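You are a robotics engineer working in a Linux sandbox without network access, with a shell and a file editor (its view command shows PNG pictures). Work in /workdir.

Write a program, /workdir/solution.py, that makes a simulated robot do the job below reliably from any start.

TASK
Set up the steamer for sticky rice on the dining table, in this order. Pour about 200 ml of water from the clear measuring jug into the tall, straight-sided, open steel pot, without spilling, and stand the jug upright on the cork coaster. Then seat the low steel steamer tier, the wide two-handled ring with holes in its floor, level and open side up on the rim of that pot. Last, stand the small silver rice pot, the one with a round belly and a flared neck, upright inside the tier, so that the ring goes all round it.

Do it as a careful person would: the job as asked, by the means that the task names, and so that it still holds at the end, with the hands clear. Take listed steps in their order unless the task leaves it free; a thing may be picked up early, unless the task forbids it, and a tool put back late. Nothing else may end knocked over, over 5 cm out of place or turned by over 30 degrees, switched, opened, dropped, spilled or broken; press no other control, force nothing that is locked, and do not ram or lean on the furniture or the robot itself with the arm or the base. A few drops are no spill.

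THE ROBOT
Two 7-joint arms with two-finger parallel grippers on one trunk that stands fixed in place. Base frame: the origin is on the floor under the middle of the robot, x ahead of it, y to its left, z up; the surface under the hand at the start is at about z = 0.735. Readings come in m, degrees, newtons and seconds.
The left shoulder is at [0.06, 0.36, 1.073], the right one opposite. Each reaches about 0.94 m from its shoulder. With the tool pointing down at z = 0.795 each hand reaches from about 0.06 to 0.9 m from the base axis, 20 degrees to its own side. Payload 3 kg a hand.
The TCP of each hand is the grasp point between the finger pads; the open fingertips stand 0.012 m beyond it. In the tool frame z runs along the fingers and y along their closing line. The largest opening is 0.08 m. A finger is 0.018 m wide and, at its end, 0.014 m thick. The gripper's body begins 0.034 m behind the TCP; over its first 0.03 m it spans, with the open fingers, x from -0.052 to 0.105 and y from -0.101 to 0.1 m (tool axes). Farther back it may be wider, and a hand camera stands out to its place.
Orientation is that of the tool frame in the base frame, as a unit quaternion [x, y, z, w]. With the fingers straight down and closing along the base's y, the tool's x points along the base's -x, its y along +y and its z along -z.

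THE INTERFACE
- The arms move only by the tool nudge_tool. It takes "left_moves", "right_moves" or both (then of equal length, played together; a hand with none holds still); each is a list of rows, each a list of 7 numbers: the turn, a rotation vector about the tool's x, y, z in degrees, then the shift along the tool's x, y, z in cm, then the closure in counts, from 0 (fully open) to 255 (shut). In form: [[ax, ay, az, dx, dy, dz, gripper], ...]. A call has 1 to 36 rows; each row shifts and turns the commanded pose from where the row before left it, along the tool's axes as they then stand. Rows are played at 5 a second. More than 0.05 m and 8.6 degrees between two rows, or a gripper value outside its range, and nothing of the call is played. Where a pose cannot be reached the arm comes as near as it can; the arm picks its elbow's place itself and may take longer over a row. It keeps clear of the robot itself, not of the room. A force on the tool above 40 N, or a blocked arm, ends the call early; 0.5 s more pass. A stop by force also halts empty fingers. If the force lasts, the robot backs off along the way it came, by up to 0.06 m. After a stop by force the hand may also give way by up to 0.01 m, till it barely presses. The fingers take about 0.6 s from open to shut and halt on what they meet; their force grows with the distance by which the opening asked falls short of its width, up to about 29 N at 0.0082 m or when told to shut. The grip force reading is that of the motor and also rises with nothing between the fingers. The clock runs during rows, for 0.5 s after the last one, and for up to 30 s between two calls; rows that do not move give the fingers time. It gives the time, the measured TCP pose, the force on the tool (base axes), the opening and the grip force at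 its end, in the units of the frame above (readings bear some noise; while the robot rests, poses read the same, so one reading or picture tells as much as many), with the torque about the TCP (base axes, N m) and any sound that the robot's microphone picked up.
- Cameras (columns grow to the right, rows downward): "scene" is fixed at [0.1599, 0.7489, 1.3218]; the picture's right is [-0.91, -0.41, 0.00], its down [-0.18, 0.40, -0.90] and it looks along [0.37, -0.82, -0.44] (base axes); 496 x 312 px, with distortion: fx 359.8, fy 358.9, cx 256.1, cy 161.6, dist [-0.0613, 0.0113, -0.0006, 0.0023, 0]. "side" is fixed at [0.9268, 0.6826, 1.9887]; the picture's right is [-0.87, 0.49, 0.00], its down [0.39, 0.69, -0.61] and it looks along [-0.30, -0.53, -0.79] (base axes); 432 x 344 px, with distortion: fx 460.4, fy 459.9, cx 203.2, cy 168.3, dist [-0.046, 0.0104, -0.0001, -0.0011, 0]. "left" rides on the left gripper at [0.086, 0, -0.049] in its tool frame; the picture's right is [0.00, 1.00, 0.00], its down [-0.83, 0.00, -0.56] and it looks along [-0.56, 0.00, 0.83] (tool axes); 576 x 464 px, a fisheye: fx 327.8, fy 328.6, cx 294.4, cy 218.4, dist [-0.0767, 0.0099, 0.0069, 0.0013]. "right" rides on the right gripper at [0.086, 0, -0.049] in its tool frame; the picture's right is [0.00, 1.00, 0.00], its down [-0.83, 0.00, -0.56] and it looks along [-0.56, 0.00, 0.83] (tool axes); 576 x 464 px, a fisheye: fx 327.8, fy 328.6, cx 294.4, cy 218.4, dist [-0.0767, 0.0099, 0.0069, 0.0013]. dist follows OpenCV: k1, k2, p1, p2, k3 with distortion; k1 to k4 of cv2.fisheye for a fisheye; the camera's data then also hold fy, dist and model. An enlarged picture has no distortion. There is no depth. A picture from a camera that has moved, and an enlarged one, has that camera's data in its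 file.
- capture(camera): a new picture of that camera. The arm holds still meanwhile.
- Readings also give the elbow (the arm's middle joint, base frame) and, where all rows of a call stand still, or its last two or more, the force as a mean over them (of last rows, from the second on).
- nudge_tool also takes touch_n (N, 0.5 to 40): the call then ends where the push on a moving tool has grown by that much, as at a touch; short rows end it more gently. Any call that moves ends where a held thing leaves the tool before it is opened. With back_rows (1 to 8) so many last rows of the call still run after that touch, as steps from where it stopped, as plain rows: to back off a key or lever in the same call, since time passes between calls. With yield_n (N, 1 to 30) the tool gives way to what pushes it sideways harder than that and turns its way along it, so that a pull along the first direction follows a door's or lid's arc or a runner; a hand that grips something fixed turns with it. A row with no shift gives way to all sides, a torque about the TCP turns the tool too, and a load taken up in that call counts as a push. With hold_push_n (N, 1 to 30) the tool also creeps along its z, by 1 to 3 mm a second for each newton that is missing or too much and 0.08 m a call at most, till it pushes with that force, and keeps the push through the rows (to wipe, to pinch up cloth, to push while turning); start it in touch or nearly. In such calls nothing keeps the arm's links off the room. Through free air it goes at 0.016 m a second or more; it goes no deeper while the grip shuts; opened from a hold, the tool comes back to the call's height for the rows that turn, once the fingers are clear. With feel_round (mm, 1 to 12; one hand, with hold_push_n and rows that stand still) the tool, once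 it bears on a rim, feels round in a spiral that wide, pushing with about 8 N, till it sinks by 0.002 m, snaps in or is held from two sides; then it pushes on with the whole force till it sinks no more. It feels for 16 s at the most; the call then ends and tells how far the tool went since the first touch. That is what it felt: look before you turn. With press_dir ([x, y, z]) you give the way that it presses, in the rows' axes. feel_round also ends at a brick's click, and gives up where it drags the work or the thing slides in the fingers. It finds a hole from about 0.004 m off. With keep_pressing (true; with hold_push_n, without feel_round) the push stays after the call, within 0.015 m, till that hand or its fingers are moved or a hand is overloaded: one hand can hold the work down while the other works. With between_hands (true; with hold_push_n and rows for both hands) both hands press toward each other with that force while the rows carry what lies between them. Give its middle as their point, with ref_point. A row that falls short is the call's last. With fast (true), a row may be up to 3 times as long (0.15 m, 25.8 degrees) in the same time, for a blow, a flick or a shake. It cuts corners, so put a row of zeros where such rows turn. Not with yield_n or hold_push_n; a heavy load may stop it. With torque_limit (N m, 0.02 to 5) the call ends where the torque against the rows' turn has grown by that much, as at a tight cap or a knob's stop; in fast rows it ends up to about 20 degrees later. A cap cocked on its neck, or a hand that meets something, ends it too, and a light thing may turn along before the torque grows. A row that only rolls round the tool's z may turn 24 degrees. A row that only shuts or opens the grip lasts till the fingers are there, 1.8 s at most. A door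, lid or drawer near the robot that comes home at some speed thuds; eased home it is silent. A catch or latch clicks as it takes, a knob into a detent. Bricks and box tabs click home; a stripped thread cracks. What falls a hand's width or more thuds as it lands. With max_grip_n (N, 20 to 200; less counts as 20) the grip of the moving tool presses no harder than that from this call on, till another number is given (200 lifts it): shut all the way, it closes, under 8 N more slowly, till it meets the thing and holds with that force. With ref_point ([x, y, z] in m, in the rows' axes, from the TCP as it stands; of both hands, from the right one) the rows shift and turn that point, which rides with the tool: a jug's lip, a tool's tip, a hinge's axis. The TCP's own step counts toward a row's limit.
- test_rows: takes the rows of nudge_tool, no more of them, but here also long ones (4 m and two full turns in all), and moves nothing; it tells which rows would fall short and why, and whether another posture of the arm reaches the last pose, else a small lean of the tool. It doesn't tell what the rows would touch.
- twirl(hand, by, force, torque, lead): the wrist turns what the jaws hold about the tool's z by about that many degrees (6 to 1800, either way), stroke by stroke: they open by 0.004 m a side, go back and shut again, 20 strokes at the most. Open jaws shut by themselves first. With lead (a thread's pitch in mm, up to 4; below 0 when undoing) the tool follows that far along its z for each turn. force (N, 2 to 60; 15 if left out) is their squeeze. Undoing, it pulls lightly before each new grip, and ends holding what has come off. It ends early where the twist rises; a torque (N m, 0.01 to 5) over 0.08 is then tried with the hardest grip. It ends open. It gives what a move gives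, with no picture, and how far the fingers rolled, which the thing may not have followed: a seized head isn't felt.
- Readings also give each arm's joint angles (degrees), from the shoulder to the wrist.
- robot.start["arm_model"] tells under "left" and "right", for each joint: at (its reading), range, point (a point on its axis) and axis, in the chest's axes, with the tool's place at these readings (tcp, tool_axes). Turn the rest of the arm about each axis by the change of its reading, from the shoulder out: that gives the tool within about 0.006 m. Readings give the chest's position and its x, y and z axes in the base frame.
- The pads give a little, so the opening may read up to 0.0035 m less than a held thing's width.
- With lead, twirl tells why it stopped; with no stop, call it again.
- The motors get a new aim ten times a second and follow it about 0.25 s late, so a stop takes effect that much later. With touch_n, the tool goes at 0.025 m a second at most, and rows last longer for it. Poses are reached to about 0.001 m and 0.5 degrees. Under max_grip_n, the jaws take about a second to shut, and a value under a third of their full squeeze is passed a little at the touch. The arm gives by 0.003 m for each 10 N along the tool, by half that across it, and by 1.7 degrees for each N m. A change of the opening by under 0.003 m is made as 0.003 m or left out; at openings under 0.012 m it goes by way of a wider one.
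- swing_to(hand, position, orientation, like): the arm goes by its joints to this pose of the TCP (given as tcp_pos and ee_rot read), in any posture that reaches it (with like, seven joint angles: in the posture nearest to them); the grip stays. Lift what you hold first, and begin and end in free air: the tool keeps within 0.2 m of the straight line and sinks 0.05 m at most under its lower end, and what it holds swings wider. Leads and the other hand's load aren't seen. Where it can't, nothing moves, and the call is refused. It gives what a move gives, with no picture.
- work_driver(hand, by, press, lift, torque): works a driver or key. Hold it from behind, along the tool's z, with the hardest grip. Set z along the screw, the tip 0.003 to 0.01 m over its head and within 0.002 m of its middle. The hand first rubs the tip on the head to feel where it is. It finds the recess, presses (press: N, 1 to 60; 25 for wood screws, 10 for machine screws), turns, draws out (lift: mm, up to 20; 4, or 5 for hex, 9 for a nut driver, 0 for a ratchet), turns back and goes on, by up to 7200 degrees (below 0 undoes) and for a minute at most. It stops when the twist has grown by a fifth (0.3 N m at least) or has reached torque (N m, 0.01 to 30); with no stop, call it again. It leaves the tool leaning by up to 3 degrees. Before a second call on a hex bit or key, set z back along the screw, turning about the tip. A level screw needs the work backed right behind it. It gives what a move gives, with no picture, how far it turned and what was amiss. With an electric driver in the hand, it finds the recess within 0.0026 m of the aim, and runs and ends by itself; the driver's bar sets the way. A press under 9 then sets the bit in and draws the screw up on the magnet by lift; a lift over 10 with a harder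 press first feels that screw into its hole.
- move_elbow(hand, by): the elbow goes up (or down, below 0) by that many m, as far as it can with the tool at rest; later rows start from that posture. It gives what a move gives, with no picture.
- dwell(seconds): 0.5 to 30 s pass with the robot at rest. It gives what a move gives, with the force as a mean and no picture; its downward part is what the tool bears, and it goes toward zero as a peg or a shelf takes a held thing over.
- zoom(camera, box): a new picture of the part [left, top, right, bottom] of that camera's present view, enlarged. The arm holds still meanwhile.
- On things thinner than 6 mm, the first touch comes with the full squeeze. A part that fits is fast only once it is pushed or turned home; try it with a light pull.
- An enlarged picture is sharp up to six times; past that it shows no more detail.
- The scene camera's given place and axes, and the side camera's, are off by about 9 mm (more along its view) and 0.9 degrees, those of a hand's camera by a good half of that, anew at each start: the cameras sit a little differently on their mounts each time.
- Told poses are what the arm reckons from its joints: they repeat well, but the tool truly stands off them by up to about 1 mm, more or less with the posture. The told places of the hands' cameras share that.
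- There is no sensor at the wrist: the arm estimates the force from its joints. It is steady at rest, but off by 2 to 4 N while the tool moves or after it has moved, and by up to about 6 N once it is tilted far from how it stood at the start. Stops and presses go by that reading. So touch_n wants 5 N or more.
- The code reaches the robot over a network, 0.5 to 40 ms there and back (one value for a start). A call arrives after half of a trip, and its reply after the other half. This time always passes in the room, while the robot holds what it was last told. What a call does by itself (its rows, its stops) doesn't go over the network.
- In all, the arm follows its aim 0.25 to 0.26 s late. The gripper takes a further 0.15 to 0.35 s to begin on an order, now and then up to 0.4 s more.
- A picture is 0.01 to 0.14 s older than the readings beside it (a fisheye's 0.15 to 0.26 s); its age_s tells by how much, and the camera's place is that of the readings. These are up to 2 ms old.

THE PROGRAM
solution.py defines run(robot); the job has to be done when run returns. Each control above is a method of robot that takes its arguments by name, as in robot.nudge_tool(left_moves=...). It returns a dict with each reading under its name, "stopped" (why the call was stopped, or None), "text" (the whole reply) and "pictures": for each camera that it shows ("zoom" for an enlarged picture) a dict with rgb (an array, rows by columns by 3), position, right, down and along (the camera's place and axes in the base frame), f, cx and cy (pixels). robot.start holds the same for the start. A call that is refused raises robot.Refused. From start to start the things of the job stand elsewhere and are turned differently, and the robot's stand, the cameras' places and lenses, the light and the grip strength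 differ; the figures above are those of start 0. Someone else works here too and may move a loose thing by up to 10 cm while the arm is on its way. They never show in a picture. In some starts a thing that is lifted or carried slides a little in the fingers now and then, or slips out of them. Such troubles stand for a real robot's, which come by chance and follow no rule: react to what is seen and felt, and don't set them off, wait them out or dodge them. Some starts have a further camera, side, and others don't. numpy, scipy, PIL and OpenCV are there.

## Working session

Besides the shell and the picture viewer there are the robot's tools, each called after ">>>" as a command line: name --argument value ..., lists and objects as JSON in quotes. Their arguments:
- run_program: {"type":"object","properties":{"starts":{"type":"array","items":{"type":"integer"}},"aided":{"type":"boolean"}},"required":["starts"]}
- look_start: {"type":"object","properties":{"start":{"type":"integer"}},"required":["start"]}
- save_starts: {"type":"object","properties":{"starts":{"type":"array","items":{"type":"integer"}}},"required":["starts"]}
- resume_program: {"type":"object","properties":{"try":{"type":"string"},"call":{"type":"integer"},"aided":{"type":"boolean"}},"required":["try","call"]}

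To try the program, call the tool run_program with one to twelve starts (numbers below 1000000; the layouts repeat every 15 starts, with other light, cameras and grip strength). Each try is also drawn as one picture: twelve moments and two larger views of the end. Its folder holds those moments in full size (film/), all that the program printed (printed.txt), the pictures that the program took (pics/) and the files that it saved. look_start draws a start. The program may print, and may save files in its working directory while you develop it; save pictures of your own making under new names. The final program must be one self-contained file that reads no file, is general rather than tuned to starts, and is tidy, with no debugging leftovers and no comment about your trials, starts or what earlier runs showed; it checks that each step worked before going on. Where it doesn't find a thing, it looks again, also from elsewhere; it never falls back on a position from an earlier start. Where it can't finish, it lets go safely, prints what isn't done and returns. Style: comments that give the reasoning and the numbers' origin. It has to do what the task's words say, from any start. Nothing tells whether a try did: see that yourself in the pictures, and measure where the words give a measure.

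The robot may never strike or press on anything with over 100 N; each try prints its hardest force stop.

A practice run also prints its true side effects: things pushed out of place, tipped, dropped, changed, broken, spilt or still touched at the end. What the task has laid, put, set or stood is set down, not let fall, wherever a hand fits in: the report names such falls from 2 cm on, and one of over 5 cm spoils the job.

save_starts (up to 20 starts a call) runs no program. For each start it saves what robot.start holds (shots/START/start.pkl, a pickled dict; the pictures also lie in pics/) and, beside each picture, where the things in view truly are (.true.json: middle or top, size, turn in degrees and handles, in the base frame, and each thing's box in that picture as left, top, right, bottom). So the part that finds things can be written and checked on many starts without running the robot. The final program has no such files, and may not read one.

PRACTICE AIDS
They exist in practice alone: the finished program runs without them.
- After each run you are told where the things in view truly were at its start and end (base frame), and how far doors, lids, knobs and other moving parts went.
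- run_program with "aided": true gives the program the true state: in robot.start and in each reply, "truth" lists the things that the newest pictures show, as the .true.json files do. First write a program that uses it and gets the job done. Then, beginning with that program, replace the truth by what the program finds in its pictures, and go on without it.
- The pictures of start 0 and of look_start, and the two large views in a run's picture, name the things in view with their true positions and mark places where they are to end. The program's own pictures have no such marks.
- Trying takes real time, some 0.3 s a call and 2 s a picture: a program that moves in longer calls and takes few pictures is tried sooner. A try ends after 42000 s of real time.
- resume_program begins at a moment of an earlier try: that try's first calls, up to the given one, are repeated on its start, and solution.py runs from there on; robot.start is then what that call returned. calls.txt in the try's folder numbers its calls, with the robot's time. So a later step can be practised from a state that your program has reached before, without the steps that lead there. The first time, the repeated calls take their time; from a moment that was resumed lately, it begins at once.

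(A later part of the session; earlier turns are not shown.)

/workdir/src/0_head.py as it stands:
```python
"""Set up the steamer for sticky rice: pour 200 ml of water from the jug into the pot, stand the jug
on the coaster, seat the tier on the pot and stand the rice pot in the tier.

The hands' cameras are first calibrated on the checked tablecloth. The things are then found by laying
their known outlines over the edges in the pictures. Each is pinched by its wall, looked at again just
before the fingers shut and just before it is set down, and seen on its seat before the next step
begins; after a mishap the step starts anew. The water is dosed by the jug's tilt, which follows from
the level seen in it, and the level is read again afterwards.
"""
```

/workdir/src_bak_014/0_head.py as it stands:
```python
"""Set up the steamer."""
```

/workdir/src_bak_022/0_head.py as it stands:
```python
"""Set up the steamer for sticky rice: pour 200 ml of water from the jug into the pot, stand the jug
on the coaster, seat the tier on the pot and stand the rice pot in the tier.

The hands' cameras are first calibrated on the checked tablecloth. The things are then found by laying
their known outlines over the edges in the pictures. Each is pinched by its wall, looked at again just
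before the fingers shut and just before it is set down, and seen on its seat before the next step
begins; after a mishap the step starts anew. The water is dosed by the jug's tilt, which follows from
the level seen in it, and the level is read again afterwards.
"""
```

>>> run_program --starts '[1,32,33,34,36,38,48,49,50,58,70,78]' --aided true

```text
start 1: the program ran to its end; ended at 67 s after 35 calls; force stops 0; side effects: something was spilt; picture: runs/026_start1/film.png
truly, at the start (base frame, m): measuring jug middle [0.527, 0.082, 0.79], turned 95.0 degrees; steamer pot middle [0.74, 0.13, 0.83], turned 90.0 degrees; cork coaster middle [0.395, 0.114, 0.738], turned -3.0 degrees; steamer tier middle [0.516, -0.241, 0.774], turned 8.0 degrees; sticky rice pot middle [0.504, 0.284, 0.806], turned -112.0 degrees
truly, at the end (base frame, m): measuring jug middle [0.448, 0.14, 0.79], turned 135.0 degrees; steamer pot middle [0.74, 0.13, 0.83], turned 90.0 degrees; cork coaster middle [0.364, 0.114, 0.738], turned 3.0 degrees; steamer tier middle [0.516, -0.241, 0.774], turned 8.0 degrees; sticky rice pot middle [0.504, 0.284, 0.806], turned -112.0 degrees; plastic box lid middle [0.725, -0.625, 0.988], turned 130.0 degrees
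R+3 t7.5 r15/13 gf6 o5.9: 1/3
M+3 t1.7 r4/14 gf37 o5.5: 0/0
R-3 t3.2 r6/99 gf37 o5.1: LOST@111

start 32: the program ran to its end; ended at 165 s after 83 calls; force stops 0; side effects: none; picture: runs/026_start32/film.png
truly, at the start (base frame, m): measuring jug middle [0.5, 0.09, 0.79], turned 90.0 degrees; steamer pot middle [0.717, 0.199, 0.83], turned -95.0 degrees; cork coaster middle [0.46, 0.19, 0.738], turned 90.0 degrees; steamer tier middle [0.427, -0.199, 0.774], turned 73.0 degrees; sticky rice pot middle [0.489, 0.333, 0.806], turned 177.0 degrees
truly, at the end (base frame, m): measuring jug middle [0.493, 0.085, 0.79], turned 49.0 degrees; steamer pot middle [0.717, 0.199, 0.83], turned -95.0 degrees; cork coaster middle [0.46, 0.19, 0.738], turned 90.0 degrees; steamer tier middle [0.427, -0.199, 0.774], turned 73.0 degrees; sticky rice pot middle [0.489, 0.333, 0.806], turned 177.0 degrees; plastic box lid middle [0.725, -0.575, 0.988], turned 130.0 degrees
R+3 t7.6 r16/13 gf5 o5.9: 3/5
M+3 t1.7 r4/13 gf23 o5.0: 1/0
R-3 t7.5 r14/34 gf4 o4.6: 1/1
M-3 t1.5 r29/19 gf23 o4.6: -1/0
R+3 t7.6 r17/40 gf4 o5.3: 0/1
M+3 t1.5 r33/15 gf23 o4.0: 0/0
R-3 t7.6 r16/50 gf3 o5.3: LOST@77

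start 33: the program ran to its end; ended at 149 s after 71 calls; force stops 0; side effects: spilled 38 ml or g; water jug was dropped, not set down; something was spilt; picture: runs/026_start33/film.png
truly, at the start (base frame, m): measuring jug middle [0.454, -0.035, 0.79], turned -15.0 degrees; steamer pot middle [0.74, 0.08, 0.83], turned 90.0 degrees; cork coaster middle [0.46, 0.09, 0.738], turned 90.0 degrees; steamer tier middle [0.56, -0.27, 0.774], turned 90.0 degrees; sticky rice pot middle [0.479, 0.227, 0.806], turned 100.0 degrees
truly, at the end (base frame, m): measuring jug middle [0.523, -0.032, 0.791], turned -61.0 degrees; steamer pot middle [0.74, 0.08, 0.83], turned 90.0 degrees; cork coaster middle [0.46, 0.09, 0.738], turned 90.0 degrees; steamer tier middle [0.56, -0.27, 0.774], turned 90.0 degrees; sticky rice pot middle [0.479, 0.227, 0.806], turned 100.0 degrees; plastic box lid middle [0.725, -0.675, 0.988], turned 130.0 degrees
R+3 t7.5 r19/22 gf4 o5.8: 6/8
M+3 t1.7 r4/16 gf22 o5.0: 0/1
R-3 t7.7 r15/12 gf4 o5.9: 3/7
M-3 t1.7 r75/36 gf22 o4.5: 16/1
R+3 t12.3 r22/39 gf4 o5.2: 2/2
M+3 t1.7 r3/119 gf22 o2.9: LOST@143

start 34: the program ran to its end; ended at 228 s after 123 calls; force stops 0; side effects: something was spilt; picture: runs/026_start34/film.png
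truly, at the start (base frame, m): measuring jug middle [0.5, -0.01, 0.79], turned 90.0 degrees; steamer pot middle [0.74, 0.08, 0.83], turned 90.0 degrees; cork coaster middle [0.46, 0.09, 0.738], turned 90.0 degrees; steamer tier middle [0.572, -0.235, 0.774], turned 176.0 degrees; sticky rice pot middle [0.54, 0.21, 0.806], turned 90.0 degrees
truly, at the end (base frame, m): measuring jug middle [0.499, -0.034, 0.79], turned 124.0 degrees; steamer pot middle [0.74, 0.08, 0.83], turned 90.0 degrees; cork coaster middle [0.46, 0.09, 0.738], turned 90.0 degrees; steamer tier middle [0.572, -0.235, 0.774], turned 176.0 degrees; sticky rice pot middle [0.54, 0.21, 0.806], turned 90.0 degrees; round trivet middle [0.872, -0.189, 0.739], turned 90.0 degrees; plastic box lid middle [0.725, -0.675, 0.988], turned 130.0 degrees
R+3 t2.9 r42/13 gf36 o5.7: -0/1
M+3 t1.5 r22/188 gf35 o5.7: 16/2
R-3 t7.6 r77/20 gf7 o5.5: 1/0
M-3 t1.5 r107/117 gf36 o4.0: 0/1
R+3 t3.1 r14/13 gf36 o4.0: 0/1
M+3 t1.5 r12/15 gf36 o3.0: 0/0
R-3 t2.8 r5/14 gf36 o3.0: 0/0
M-3 t1.7 r9/14 gf36 o3.0: 0/0
R+3 t2.7 r13/15 gf36 o3.0: 0/0
M+3 t1.5 r12/15 gf36 o3.0: 0/0

start 36: the program ran to its end; ended at 247 s after 119 calls; force stops 0; side effects: spilled 9 ml or g; something was spilt; picture: runs/026_start36/film.png
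truly, at the start (base frame, m): measuring jug middle [0.449, -0.047, 0.79], turned 143.0 degrees; steamer pot middle [0.74, 0.08, 0.83], turned 90.0 degrees; cork coaster middle [0.46, 0.09, 0.738], turned 90.0 degrees; steamer tier middle [0.441, -0.335, 0.774], turned -107.0 degrees; sticky rice pot middle [0.599, 0.339, 0.806], turned 68.0 degrees
truly, at the end (base frame, m): measuring jug middle [0.53, -0.027, 0.79], turned -160.0 degrees; steamer pot middle [0.74, 0.08, 0.83], turned 90.0 degrees; cork coaster middle [0.46, 0.09, 0.738], turned 90.0 degrees; steamer tier middle [0.441, -0.335, 0.774], turned -107.0 degrees; sticky rice pot middle [0.599, 0.339, 0.806], turned 68.0 degrees; round trivet middle [0.872, -0.189, 0.739], turned 90.0 degrees; plastic box lid middle [0.725, -0.675, 0.988], turned 130.0 degrees
R+3 t12.3 r28/13 gf6 o5.0: 1/1
M+3 t1.5 r24/14 gf22 o5.4: 0/0
R-3 t3.4 r7/14 gf22 o5.4: -0/0
M-3 t1.6 r71/130 gf22 o4.0: 1/0
R+3 t12.5 r106/67 gf5 o4.7: 1/1
M+3 t1.5 r47/25 gf22 o4.0: 1/1
R-3 t7.7 r14/11 gf5 o6.5: 6/6
M-3 t1.5 r22/45 gf22 o4.3: 1/0
R+3 t7.5 r14/19 gf5 o5.4: 2/2
M+3 t1.7 r21/42 gf22 o4.7: LOST@126

start 38: the program ran to its end; ended at 127 s after 71 calls; force stops 0; side effects: none; picture: runs/026_start38/film.png
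truly, at the start (base frame, m): measuring jug middle [0.5, 0.04, 0.79], turned 90.0 degrees; steamer pot middle [0.74, 0.13, 0.83], turned 90.0 degrees; cork coaster middle [0.483, 0.173, 0.738], turned 180.0 degrees; steamer tier middle [0.56, -0.22, 0.774], turned 90.0 degrees; sticky rice pot middle [0.521, 0.319, 0.806], turned -71.0 degrees
truly, at the end (base frame, m): measuring jug middle [0.522, 0.017, 0.79], turned 104.0 degrees; steamer pot middle [0.74, 0.13, 0.83], turned 90.0 degrees; cork coaster middle [0.483, 0.173, 0.738], turned 180.0 degrees; steamer tier middle [0.56, -0.22, 0.774], turned 90.0 degrees; sticky rice pot middle [0.521, 0.319, 0.806], turned -71.0 degrees; round trivet middle [0.872, -0.139, 0.739], turned 90.0 degrees; plastic box lid middle [0.725, -0.625, 0.988], turned 130.0 degrees
R+3 t3.3 r7/20 gf36 o5.9: 0/0
M+3 t1.7 r3/15 gf36 o5.9: 0/1
R-3 t3.1 r6/13 gf35 o5.6: 0/0
M-3 t1.5 r3/12 gf36 o5.6: 1/1
R+3 t2.9 r6/13 gf36 o4.3: 1/0
M+3 t1.7 r76/183 gf36 o4.0: LOST@78

start 48: the program ran to its end; ended at 250 s after 123 calls; force stops 0; side effects: none; picture: runs/026_start48/film.png
truly, at the start (base frame, m): measuring jug middle [0.454, -0.035, 0.79], turned -15.0 degrees; steamer pot middle [0.74, 0.08, 0.83], turned 90.0 degrees; cork coaster middle [0.46, 0.09, 0.738], turned 90.0 degrees; steamer tier middle [0.56, -0.27, 0.774], turned 90.0 degrees; sticky rice pot middle [0.479, 0.227, 0.806], turned 99.0 degrees
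truly, at the end (base frame, m): measuring jug middle [0.44, -0.028, 0.79], turned -49.0 degrees; steamer pot middle [0.74, 0.08, 0.83], turned 90.0 degrees; cork coaster middle [0.46, 0.09, 0.738], turned 90.0 degrees; steamer tier middle [0.56, -0.27, 0.774], turned 90.0 degrees; sticky rice pot middle [0.479, 0.227, 0.806], turned 99.0 degrees; plastic box lid middle [0.725, -0.675, 0.988], turned 130.0 degrees
R+3 t12.3 r47/14 gf3 o5.8: 3/7
M+3 t1.5 r12/32 gf23 o4.3: 1/1
R-3 t7.9 r59/37 gf4 o4.8: 2/1
M-3 t1.7 r31/12 gf22 o4.3: 0/0
R+3 t7.5 r75/77 gf3 o4.1: 6/1
M+3 t1.5 r24/13 gf21 o3.6: 0/1
R-3 t2.6 r18/12 gf22 o2.9: -1/0
M-3 t1.6 r10/12 gf22 o2.9: 0/0
R+3 t8.0 r32/14 gf22 o3.6: 0/1
M+3 t1.6 r12/14 gf22 o2.9: 0/0

start 49: the program ran to its end; ended at 42 s after 23 calls; force stops 0; side effects: spilled 12 ml or g; something was spilt; picture: runs/026_start49/film.png
truly, at the start (base frame, m): measuring jug middle [0.5, -0.01, 0.79], turned 90.0 degrees; steamer pot middle [0.74, 0.08, 0.83], turned 90.0 degrees; cork coaster middle [0.46, 0.09, 0.738], turned 90.0 degrees; steamer tier middle [0.572, -0.235, 0.774], turned 176.0 degrees; sticky rice pot middle [0.54, 0.21, 0.806], turned 90.0 degrees
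truly, at the end (base frame, m): measuring jug middle [0.577, -0.058, 0.792], turned -64.0 degrees; steamer pot middle [0.74, 0.08, 0.83], turned 90.0 degrees; cork coaster middle [0.46, 0.09, 0.738], turned 90.0 degrees; steamer tier middle [0.572, -0.235, 0.774], turned 176.0 degrees; sticky rice pot middle [0.54, 0.21, 0.806], turned 90.0 degrees; round trivet middle [0.872, -0.189, 0.739], turned 90.0 degrees; plastic box lid middle [0.725, -0.675, 0.988], turned 130.0 degrees
R+3 t3.1 r7/15 gf21 o5.8: 1/0
M+3 t1.5 r32/124 gf21 o5.8: LOST@85

start 50: the program ran to its end; ended at 248 s after 123 calls; force stops 0; side effects: none; picture: runs/026_start50/film.png
truly, at the start (base frame, m): measuring jug middle [0.418, -0.07, 0.79], turned -134.0 degrees; steamer pot middle [0.74, 0.08, 0.83], turned 90.0 degrees; cork coaster middle [0.46, 0.09, 0.738], turned 90.0 degrees; steamer tier middle [0.431, -0.404, 0.774], turned 99.0 degrees; sticky rice pot middle [0.509, 0.247, 0.806], turned 108.0 degrees; plastic box lid middle [0.725, -0.675, 0.988], turned 130.0 degrees
truly, at the end (base frame, m): measuring jug middle [0.451, -0.037, 0.79], turned 163.0 degrees; steamer pot middle [0.74, 0.08, 0.83], turned 90.0 degrees; cork coaster middle [0.46, 0.09, 0.738], turned 90.0 degrees; steamer tier middle [0.431, -0.404, 0.774], turned 99.0 degrees; sticky rice pot middle [0.509, 0.247, 0.806], turned 108.0 degrees; round trivet middle [0.872, -0.189, 0.739], turned 90.0 degrees; plastic box lid middle [0.725, -0.675, 0.988], turned 130.0 degrees
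R+3 t7.7 r16/13 gf3 o5.5: 13/11
M+3 t1.5 r25/33 gf21 o5.5: 14/0
R-3 t12.3 r50/62 gf4 o5.3: 0/1
M-3 t1.7 r108/48 gf21 o5.1: -0/0
R+3 t7.6 r16/13 gf3 o5.7: 7/8
M+3 t1.8 r9/12 gf21 o5.1: -1/0
R-3 t3.2 r6/12 gf21 o5.3: -0/0
M-3 t1.8 r22/21 gf22 o4.2: 0/0
R+3 t7.6 r16/12 gf3 o5.9: 9/9
M+3 t1.5 r9/13 gf21 o5.1: 0/0

start 58: the program ran to its end; ended at 221 s after 123 calls; force stops 0; side effects: none; picture: runs/026_start58/film.png
truly, at the start (base frame, m): measuring jug middle [0.46, 0.005, 0.79], turned 10.0 degrees; steamer pot middle [0.69, 0.13, 0.83], turned 90.0 degrees; cork coaster middle [0.41, 0.14, 0.738], turned 90.0 degrees; steamer tier middle [0.553, -0.23, 0.774], turned 90.0 degrees; sticky rice pot middle [0.481, 0.33, 0.806], turned 80.0 degrees
truly, at the end (base frame, m): measuring jug middle [0.45, 0.004, 0.79], turned -4.0 degrees; steamer pot middle [0.69, 0.13, 0.83], turned 90.0 degrees; cork coaster middle [0.41, 0.14, 0.738], turned 90.0 degrees; steamer tier middle [0.553, -0.23, 0.774], turned 90.0 degrees; sticky rice pot middle [0.481, 0.33, 0.806], turned 80.0 degrees; plastic box lid middle [0.675, -0.625, 0.988], turned 130.0 degrees; round trivet middle [0.822, -0.139, 0.739], turned 90.0 degrees
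R+3 t2.7 r48/59 gf25 o2.9: 19/0
M+3 t1.5 r3/13 gf25 o2.9: 0/0
R-3 t2.7 r5/13 gf25 o2.9: 1/0
M-3 t1.5 r28/12 gf25 o2.9: -0/0
R+3 t2.9 r28/12 gf25 o2.9: 0/0
M+3 t1.7 r4/12 gf25 o2.9: 0/0
R-3 t3.1 r5/11 gf25 o3.4: 0/0
M-3 t1.7 r39/12 gf25 o2.9: 0/0
R+3 t2.7 r112/148 gf25 o2.9: 22/1
M+3 t1.7 r4/12 gf25 o2.9: -0/0

start 70: the program ran to its end; ended at 223 s after 123 calls; force stops 0; side effects: none; picture: runs/026_start70/film.png
truly, at the start (base frame, m): measuring jug middle [0.522, 0.075, 0.79], turned -68.0 degrees; steamer pot middle [0.74, 0.13, 0.83], turned 90.0 degrees; cork coaster middle [0.392, -0.012, 0.738], turned -98.0 degrees; steamer tier middle [0.426, -0.234, 0.774], turned -3.0 degrees; sticky rice pot middle [0.535, 0.291, 0.806], turned 7.0 degrees
truly, at the end (base frame, m): measuring jug middle [0.516, 0.092, 0.79], turned -41.0 degrees; steamer pot middle [0.74, 0.13, 0.83], turned 90.0 degrees; cork coaster middle [0.392, -0.012, 0.738], turned -98.0 degrees; steamer tier middle [0.426, -0.234, 0.774], turned -3.0 degrees; sticky rice pot middle [0.535, 0.291, 0.806], turned 7.0 degrees; plastic box lid middle [0.725, -0.625, 0.988], turned 130.0 degrees; round trivet middle [0.872, -0.139, 0.739], turned 90.0 degrees
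R+3 t3.6 r40/14 gf36 o4.7: -0/0
M+3 t1.7 r66/15 gf36 o5.1: 0/0
R-3 t2.9 r53/12 gf36 o3.1: 0/1
M-3 t1.7 r51/11 gf36 o2.7: -1/0
R+3 t2.9 r56/14 gf36 o2.7: -0/0
M+3 t1.7 r90/14 gf36 o2.7: -0/0
R-3 t2.7 r37/15 gf36 o2.7: 0/0
M-3 t1.5 r18/13 gf36 o2.7: -0/0
R+3 t2.7 r13/12 gf36 o2.7: -0/0
M+3 t1.5 r18/13 gf36 o2.7: 0/0

start 78: the program ran to its end; ended at 129 s after 59 calls; force stops 0; side effects: none; picture: runs/026_start78/film.png
truly, at the start (base frame, m): measuring jug middle [0.454, -0.035, 0.79], turned -15.0 degrees; steamer pot middle [0.74, 0.08, 0.83], turned 90.0 degrees; cork coaster middle [0.46, 0.09, 0.738], turned 90.0 degrees; steamer tier middle [0.56, -0.27, 0.774], turned 90.0 degrees; sticky rice pot middle [0.479, 0.227, 0.806], turned 99.0 degrees
truly, at the end (base frame, m): measuring jug middle [0.44, -0.032, 0.79], turned -54.0 degrees; steamer pot middle [0.74, 0.08, 0.83], turned 90.0 degrees; cork coaster middle [0.46, 0.09, 0.738], turned 90.0 degrees; steamer tier middle [0.56, -0.27, 0.774], turned 90.0 degrees; sticky rice pot middle [0.479, 0.227, 0.806], turned 99.0 degrees; plastic box lid middle [0.725, -0.675, 0.988], turned 130.0 degrees
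R+3 t12.2 r50/13 gf4 o5.9: 3/7
M+3 t1.7 r26/12 gf20 o4.8: 0/0
R-3 t12.4 r24/129 gf3 o5.7: 1/1
M-3 t1.6 r22/12 gf20 o5.2: 2/1
R+3 t7.6 r42/55 gf4 o5.2: LOST@68
```

```bash
cd /workdir && ls && wc -l src/*.py && cat build.sh && ./build.sh && wc -l solution.py
```

```text
build.sh
dev.py
ex1.py
ex10.py
ex11.py
ex12.py
ex2.py
ex3.py
ex4.py
ex5.py
ex6.py
ex7.py
ex8.py
ex9.py
geo.py
hook.py
lib0.py
mont.py
mounts.pkl
pics
proj0.py
runs
shots
show.py
solution.py
src
src_bak_014
src_bak_022
start0
t1.py
t10.py
t11.py
t12.py
t13.py
t14.py
t15.py
t16.py
t17.py
t18.py
t19.py
t2.py
t20.py
t21.py
t22.py
t23.py
t24.py
t3.py
t4.py
t5.py
t6.py
t7.py
t8.py
t9.py
tab.py
v
    9 src/0_head.py
  158 src/a_base.py
  132 src/b_arm.py
  154 src/c_see.py
  159 src/c_shape.py
   42 src/c_water.py
   82 src/d_plan.py
  393 src/e_job.py
 1129 total
#!/bin/bash
# build.sh [mode guard_seconds]
cd /workdir
cat src/0_head.py src/[a-e]_*.py > solution.py
if [ -n "$1" ]; then printf '\nMODE="%s"; GUARD=%s\n' $1 $2 >> solution.py; cat hook.py >> solution.py; fi
python -c "import solution"; wc -l solution.py
1129 solution.py
1129 solution.py
```

```bash
cd /workdir && cat src/0_head.py src/a_base.py src/b_arm.py
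```

```text
"""Set up the steamer for sticky rice: pour 200 ml of water from the jug into the pot, stand the jug
on the coaster, seat the tier on the pot and stand the rice pot in the tier.

The hands' cameras are first calibrated on the checked tablecloth. The things are then found by laying
their known outlines over the edges in the pictures. Each is pinched by its wall, looked at again just
before the fingers shut and just before it is set down, and seen on its seat before the next step
begins; after a mishap the step starts anew. The water is dosed by the jug's tilt, which follows from
the level seen in it, and the level is read again afterwards.
"""
import contextlib
import itertools

import cv2
import numpy as np
from scipy.optimize import brentq, least_squares, minimize
from scipy.spatial.transform import Rotation

# ----------------------------------------------------------------------------------------------
# The robot (figures from its data sheet) and the things (measured in rectified close pictures)
# ----------------------------------------------------------------------------------------------
UP = np.array([0.0, 0.0, 1.0])
TABLE_Z = 0.735
HANDS = ("left", "right")
SIDE = {"left": 1, "right": -1}
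SHOULDER = {hand: np.array([0.06, 0.36 * SIDE[hand], 1.073]) for hand in HANDS}
TOOL_DOWN = np.diag([-1.0, 1.0, -1.0])          # fingers down, camera toward the robot
CAMERA_ON_TOOL = np.array([0.086, 0.0, -0.049])
CAMERA_PITCH = 34.2                             # degrees between the tool's z and the camera's view
ROW_S, MAX_ROWS = 0.2, 36
OPEN, SHUT = 0, 255
AJAR = 120                                      # 42 mm: 19 mm of play on each side of a thin wall


class Failure(Exception):
    """A step could not be done; the text says why."""


def turn(vector):
    """Rotation matrix of a rotation vector in degrees."""
    return Rotation.from_rotvec(vector, degrees=True).as_matrix()


def heading(degrees):
    """Level unit vector(s) at this azimuth."""
    a = np.radians(degrees)
    return np.stack([np.cos(a), np.sin(a), np.zeros_like(a)], -1)


def azimuth(vector):
    return np.degrees(np.arctan2(vector[1], vector[0]))


def wrap(degrees):
    return (degrees + 180.0) % 360.0 - 180.0


class Pose:
    """A frame: its origin p and its axes R (columns) in the parent frame."""

    def __init__(self, p, R=np.eye(3)):
        self.p, self.R = np.array(p, float), R

    def __matmul__(self, other):
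        return Pose(self.p + self.R @ other.p, self.R @ other.R)

    def inverse(self):
        return Pose(-self.R.T @ self.p, self.R.T)

    def apply(self, points):
        return points @ self.R.T + self.p

    def moved(self, shift):
        return Pose(self.p + shift, self.R)

    def at_height(self, z):
        return Pose([self.p[0], self.p[1], z], self.R)

    def tilt(self):
        """Degrees between the frame's z and the vertical."""
        return np.degrees(np.arccos(np.clip(abs(self.R[2, 2]), 0, 1)))

    def yaw(self):
        return azimuth(self.R[:, 0])


def upright(p, yaw=0.0):
    return Pose(p, turn(yaw * UP))


def box_points(x0, x1, y0, y1, z0, z1):
    """Points about 1 cm apart on the faces of a box."""
    axes = [np.linspace(a, b, int((b - a) / 0.011) + 2) for a, b in ((x0, x1), (y0, y1), (z0, z1))]
    grid = np.stack(np.meshgrid(*axes, indexing="ij"), -1)
    face = np.ones(grid.shape[:3], bool)
    face[1:-1, 1:-1, 1:-1] = False
    return grid[face]


def tube_points(radius, z0, z1):
    """Points about 1 cm apart on the side of a cylinder about z."""
    ring = radius * heading(np.linspace(0, 360, int(2 * np.pi * radius / 0.011), endpoint=False))
    return np.vstack([ring + z * UP for z in np.linspace(z0, z1, int((z1 - z0) / 0.011) + 2)])


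# The hand in the tool frame: body, camera with its stalk, the block opposite it, and the wrist.
HAND_POINTS = np.vstack([box_points(-0.032, 0.032, -0.101, 0.101, -0.11, -0.034),
                         box_points(0.03, 0.105, -0.02, 0.02, -0.11, -0.03),
                         box_points(-0.055, -0.03, -0.02, 0.02, -0.075, -0.034),
                         tube_points(0.06, -0.26, -0.11)])
FINGER_POINTS = box_points(-0.009, 0.009, -0.036, 0.036, -0.034, 0.012)


class Kind:
    """The shape of a round thing. Its frame lies in the middle of its top, x toward a handle."""

    def __init__(self, name, height, radius, rim, foot=None, neck=None, profile=(), wall=None,
                 handle=(), handles=0):
        self.name, self.height = name, height
        self.radius = radius                    # of the widest part of the body
        self.rim = rim                          # radii of the edges seen on its top
        self.foot = foot                        # radius of its lowest edge, if that shows
        self.neck = neck                        # radius and depth of its narrowest part
        self.profile = profile                  # the same for each bend of its side, if that shows
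        self.wall = wall                        # pinch: radius, depth under the rim, flare in degrees
        corners = np.reshape(handle, (-1, 3))   # along the middle of the handle's bar
        bar = [np.linspace(a, b, 6) for a, b in zip(corners, corners[1:])]
        self.bars = [b @ turn(180 * k * UP).T for k in range(handles) for b in bar]
        self.handles = handles
        self.points = np.vstack([tube_points(radius, -height, 0), *self.bars])


# The steel things are pinched as deep as the fingers go, so that one that slides is still held.
# The jug is pinched only as deep as the pads, or the hand's body would stand in the stream.
JUG = Kind("jug", 0.110, 0.043, (0.0433, 0.0405), profile=[(0.043, 0.0), (0.0395, 0.110)],
           wall=(0.0413, 0.012, 1.8), handles=1,
           handle=[(0.043, 0, -0.013), (0.078, 0, -0.019), (0.077, 0, -0.076), (0.041, 0, -0.083)])
POT = Kind("pot", 0.190, 0.116, (0.116, 0.112), foot=0.1135, handles=2,
           handle=[(0.110, -0.030, -0.022), (0.157, -0.028, -0.014),
                   (0.157, 0.028, -0.014), (0.110, 0.030, -0.022)])
TIER = Kind("tier", 0.078, 0.1165, (0.1167, 0.1125), foot=0.114, wall=(0.113, 0.027, 0.0), handles=2,
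            handle=[(0.110, -0.030, -0.018), (0.157, -0.028, -0.010),
                    (0.157, 0.028, -0.010), (0.110, 0.030, -0.018)])
RICE = Kind("rice pot", 0.143, 0.066, (0.057, 0.055), neck=(0.0445, 0.042), wall=(0.047, 0.027, 14.0),
            profile=[(0.0445, 0.042), (0.0662, 0.068), (0.066, 0.113), (0.046, 0.141)])
COASTER = Kind("coaster", 0.006, 0.047, (0.0467, 0.040))


def standing(kind, xy, yaw=0.0, base=TABLE_Z):
    return upright([xy[0], xy[1], base + kind.height], yaw)


def clearance(points, things):
    """Least distance of the points from the things, taken as solid right down to the table."""
    least = 0.1
    for kind, pose in things.items():
        local = pose.inverse().apply(points)
        gap = np.hypot(local[:, 0], local[:, 1]) - kind.radius
        distance = np.hypot(np.maximum(gap, 0), np.maximum(local[:, 2], 0))
        least = min(least, distance.min())
        near = local[distance < 0.08]
        if kind.bars and len(near):
            offset = near[:, None] - np.vstack(kind.bars)
            offset[..., 2] = np.maximum(offset[..., 2], 0)
            least = min(least, np.linalg.norm(offset, axis=2).min() - 0.005)    # bars are 1 cm thick
    return least


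# ----------------------------------------------------------------------------------------------
# Moving an arm
# ----------------------------------------------------------------------------------------------
def tool_pose(p, yaw=0.0, lean=(0.0, 0.0, 0.0)):
    """The tool pointing down, turned by yaw, then leant by a level rotation vector."""
    return Pose(p, turn(lean) @ turn(yaw * UP) @ TOOL_DOWN)


def camera_pose(eye, yaw, pitch):
    """The tool pose that puts its camera at eye, facing yaw, pitch degrees up from straight down."""
    pose = tool_pose(eye, yaw, (CAMERA_PITCH - pitch) * heading(yaw + 90.0))
    return pose.moved(-pose.R @ CAMERA_ON_TOOL)


class Arm:
    """One arm: smooth paths made of nudge_tool rows, the fingers, and what it can reach."""

    def __init__(self, robot, hand):
        self.robot, self.hand = robot, hand
        self.reading = robot.start
        self.grip = OPEN

    def read(self, name):
        return self.reading[f"{self.hand}_{name}"]

    def pose(self):
        return Pose(self.read("tcp_pos"), Rotation.from_quat(self.read("ee_rot")).as_matrix())

    def coordinates(self, pose):
        """Place, lean and yaw; the yaw is unwrapped so that paths never cross the wrist's stop."""
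        z = -pose.R[:, 2]
        axis = np.cross(UP, z)
        lean = axis * np.degrees(np.arctan2(np.linalg.norm(axis), z[2])) / (np.linalg.norm(axis) + 1e-12)
        yaw = azimuth((turn(-lean) @ pose.R @ TOOL_DOWN)[:, 0])
        middle = self.middle_yaw(pose.p)
        return np.array([*pose.p, *lean, middle + wrap(yaw - middle)])

    def middle_yaw(self, p):
        """The yaw at which the last joint (-209 to 119 degrees) is in the middle of its range."""
        return azimuth(p - SHOULDER[self.hand]) - 45.0 * SIDE[self.hand]

    def twist(self, pose):
        """Degrees from that middle; the joint has 164."""
        return abs(self.coordinates(pose)[6] - self.middle_yaw(pose.p))

    def spare_reach(self, pose):
        """Metres left before the arm is stretched or folded. By the arm model the wrist's centre lies
        0.207 behind the TCP and 0.088 off the tool's axis, and 0.213 to 0.719 from the shoulder."""
        to_wrist = pose.p - 0.207 * pose.R[:, 2] - SHOULDER[self.hand]
        along = to_wrist @ pose.R[:, 2]
        across = np.linalg.norm(to_wrist - along * pose.R[:, 2])
        distance = np.hypot(along, across - 0.088)
        return min(0.719 - distance, distance - 0.213)

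    def rows(self, start, poses):
        rows = []
        for pose in poses:
            step = start.inverse() @ pose
            rotation = Rotation.from_matrix(step.R).as_rotvec(degrees=True)
            rows.append([*map(float, rotation), *map(float, 100 * step.p), self.grip])
            start = pose
        return rows

    def sample(self, path, speed, turn_speed, ramp=0.6):
        """The path as poses one row apart, grouped in calls that each ease in and out."""
        knots = np.array([self.coordinates(pose) for pose in [self.pose(), *path]])
        step = np.diff(knots, axis=0)
        turned = np.linalg.norm(step[:, 3:6], axis=1) + np.abs(step[:, 6])
        lasts = np.maximum(np.linalg.norm(step[:, :3], axis=1) / speed, turned / turn_speed)
        times = np.concatenate([[0], np.cumsum(lasts + 1e-6)])
        count = int(times[-1] / (MAX_ROWS * ROW_S - ramp - 3 * ROW_S)) + 1
        span = times[-1] / count
        n = int(np.ceil((span + ramp) / ROW_S))
        t = (np.arange(n) + 0.5) * ROW_S
        pace = np.minimum(1, np.minimum(t, n * ROW_S - t) / ramp)
        share = np.cumsum(pace) / pace.sum()
        calls = [np.stack([np.interp(span * (k + share), times, c) for c in knots.T], 1)
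                 for k in range(count)]
        return [[tool_pose(c[:3], c[6], c[3:6]) for c in call] for call in calls]

    def play(self, rows, **options):
        self.reading = self.robot.nudge_tool(**{f"{self.hand}_moves": rows}, **options)
        return self.reading["stopped"]

    def go(self, *path, speed=0.2, turn_speed=38.0, **options):
        """Follow the path; return why it was stopped, or None."""
        for poses in self.sample(path, speed, turn_speed):
            stopped = self.play(self.rows(self.pose(), poses), **options)
            if stopped:
                return stopped
        return None

    def miss(self, goal):
        """How far the tool is from the goal, a degree counting as 2 mm."""
        error = self.pose().inverse() @ goal
        angle = np.degrees(Rotation.from_matrix(error.R).magnitude())
        return max(np.linalg.norm(error.p), 0.002 * angle)

    def move(self, *path, **options):
        """Follow the path to its end, or fail."""
        stopped = self.go(*path, **options)
        if not stopped and self.miss(path[-1]) > 0.004:
            stopped = self.go(path[-1], speed=0.05, turn_speed=15.0)
        if stopped or self.miss(path[-1]) > 0.01:
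            raise Failure(f"the {self.hand} arm did not get there ({stopped or 'out of reach'})")

    def can_follow(self, *path):
        """Ask the robot whether the arm could follow this path from where it stands."""
        knots = [self.coordinates(pose) for pose in [self.pose(), *path]]
        poses = []
        for a, b in zip(knots, knots[1:]):      # in turns of under 60 degrees, to keep their sense
            n = int(np.abs(b - a)[3:].max() / 60) + 1
            poses += [tool_pose(c[:3], c[6], c[3:6]) for c in np.linspace(a, b, n + 1)[1:]]
        reply = self.robot.test_rows(**{f"{self.hand}_moves": self.rows(self.pose(), poses)})
        return "would fall short" not in reply["text"]

    def set_grip(self, counts):
        self.grip = counts
        self.play([[0, 0, 0, 0, 0, 0, counts]] * 3)

    def rest(self, seconds):
        self.reading = self.robot.dwell(seconds=seconds)


def pinch(kind, pose, where, side):
    """The tool pose that pinches the thing's wall at this azimuth, with the pads flat on it.
    side says whether the thing's middle lies toward the tool's +y or -y."""
    radius, depth, flare = kind.wall
    out = heading(where)
    return tool_pose(pose.p + radius * out - depth * UP, where + 90.0 * side, flare * np.cross(UP, out))
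```

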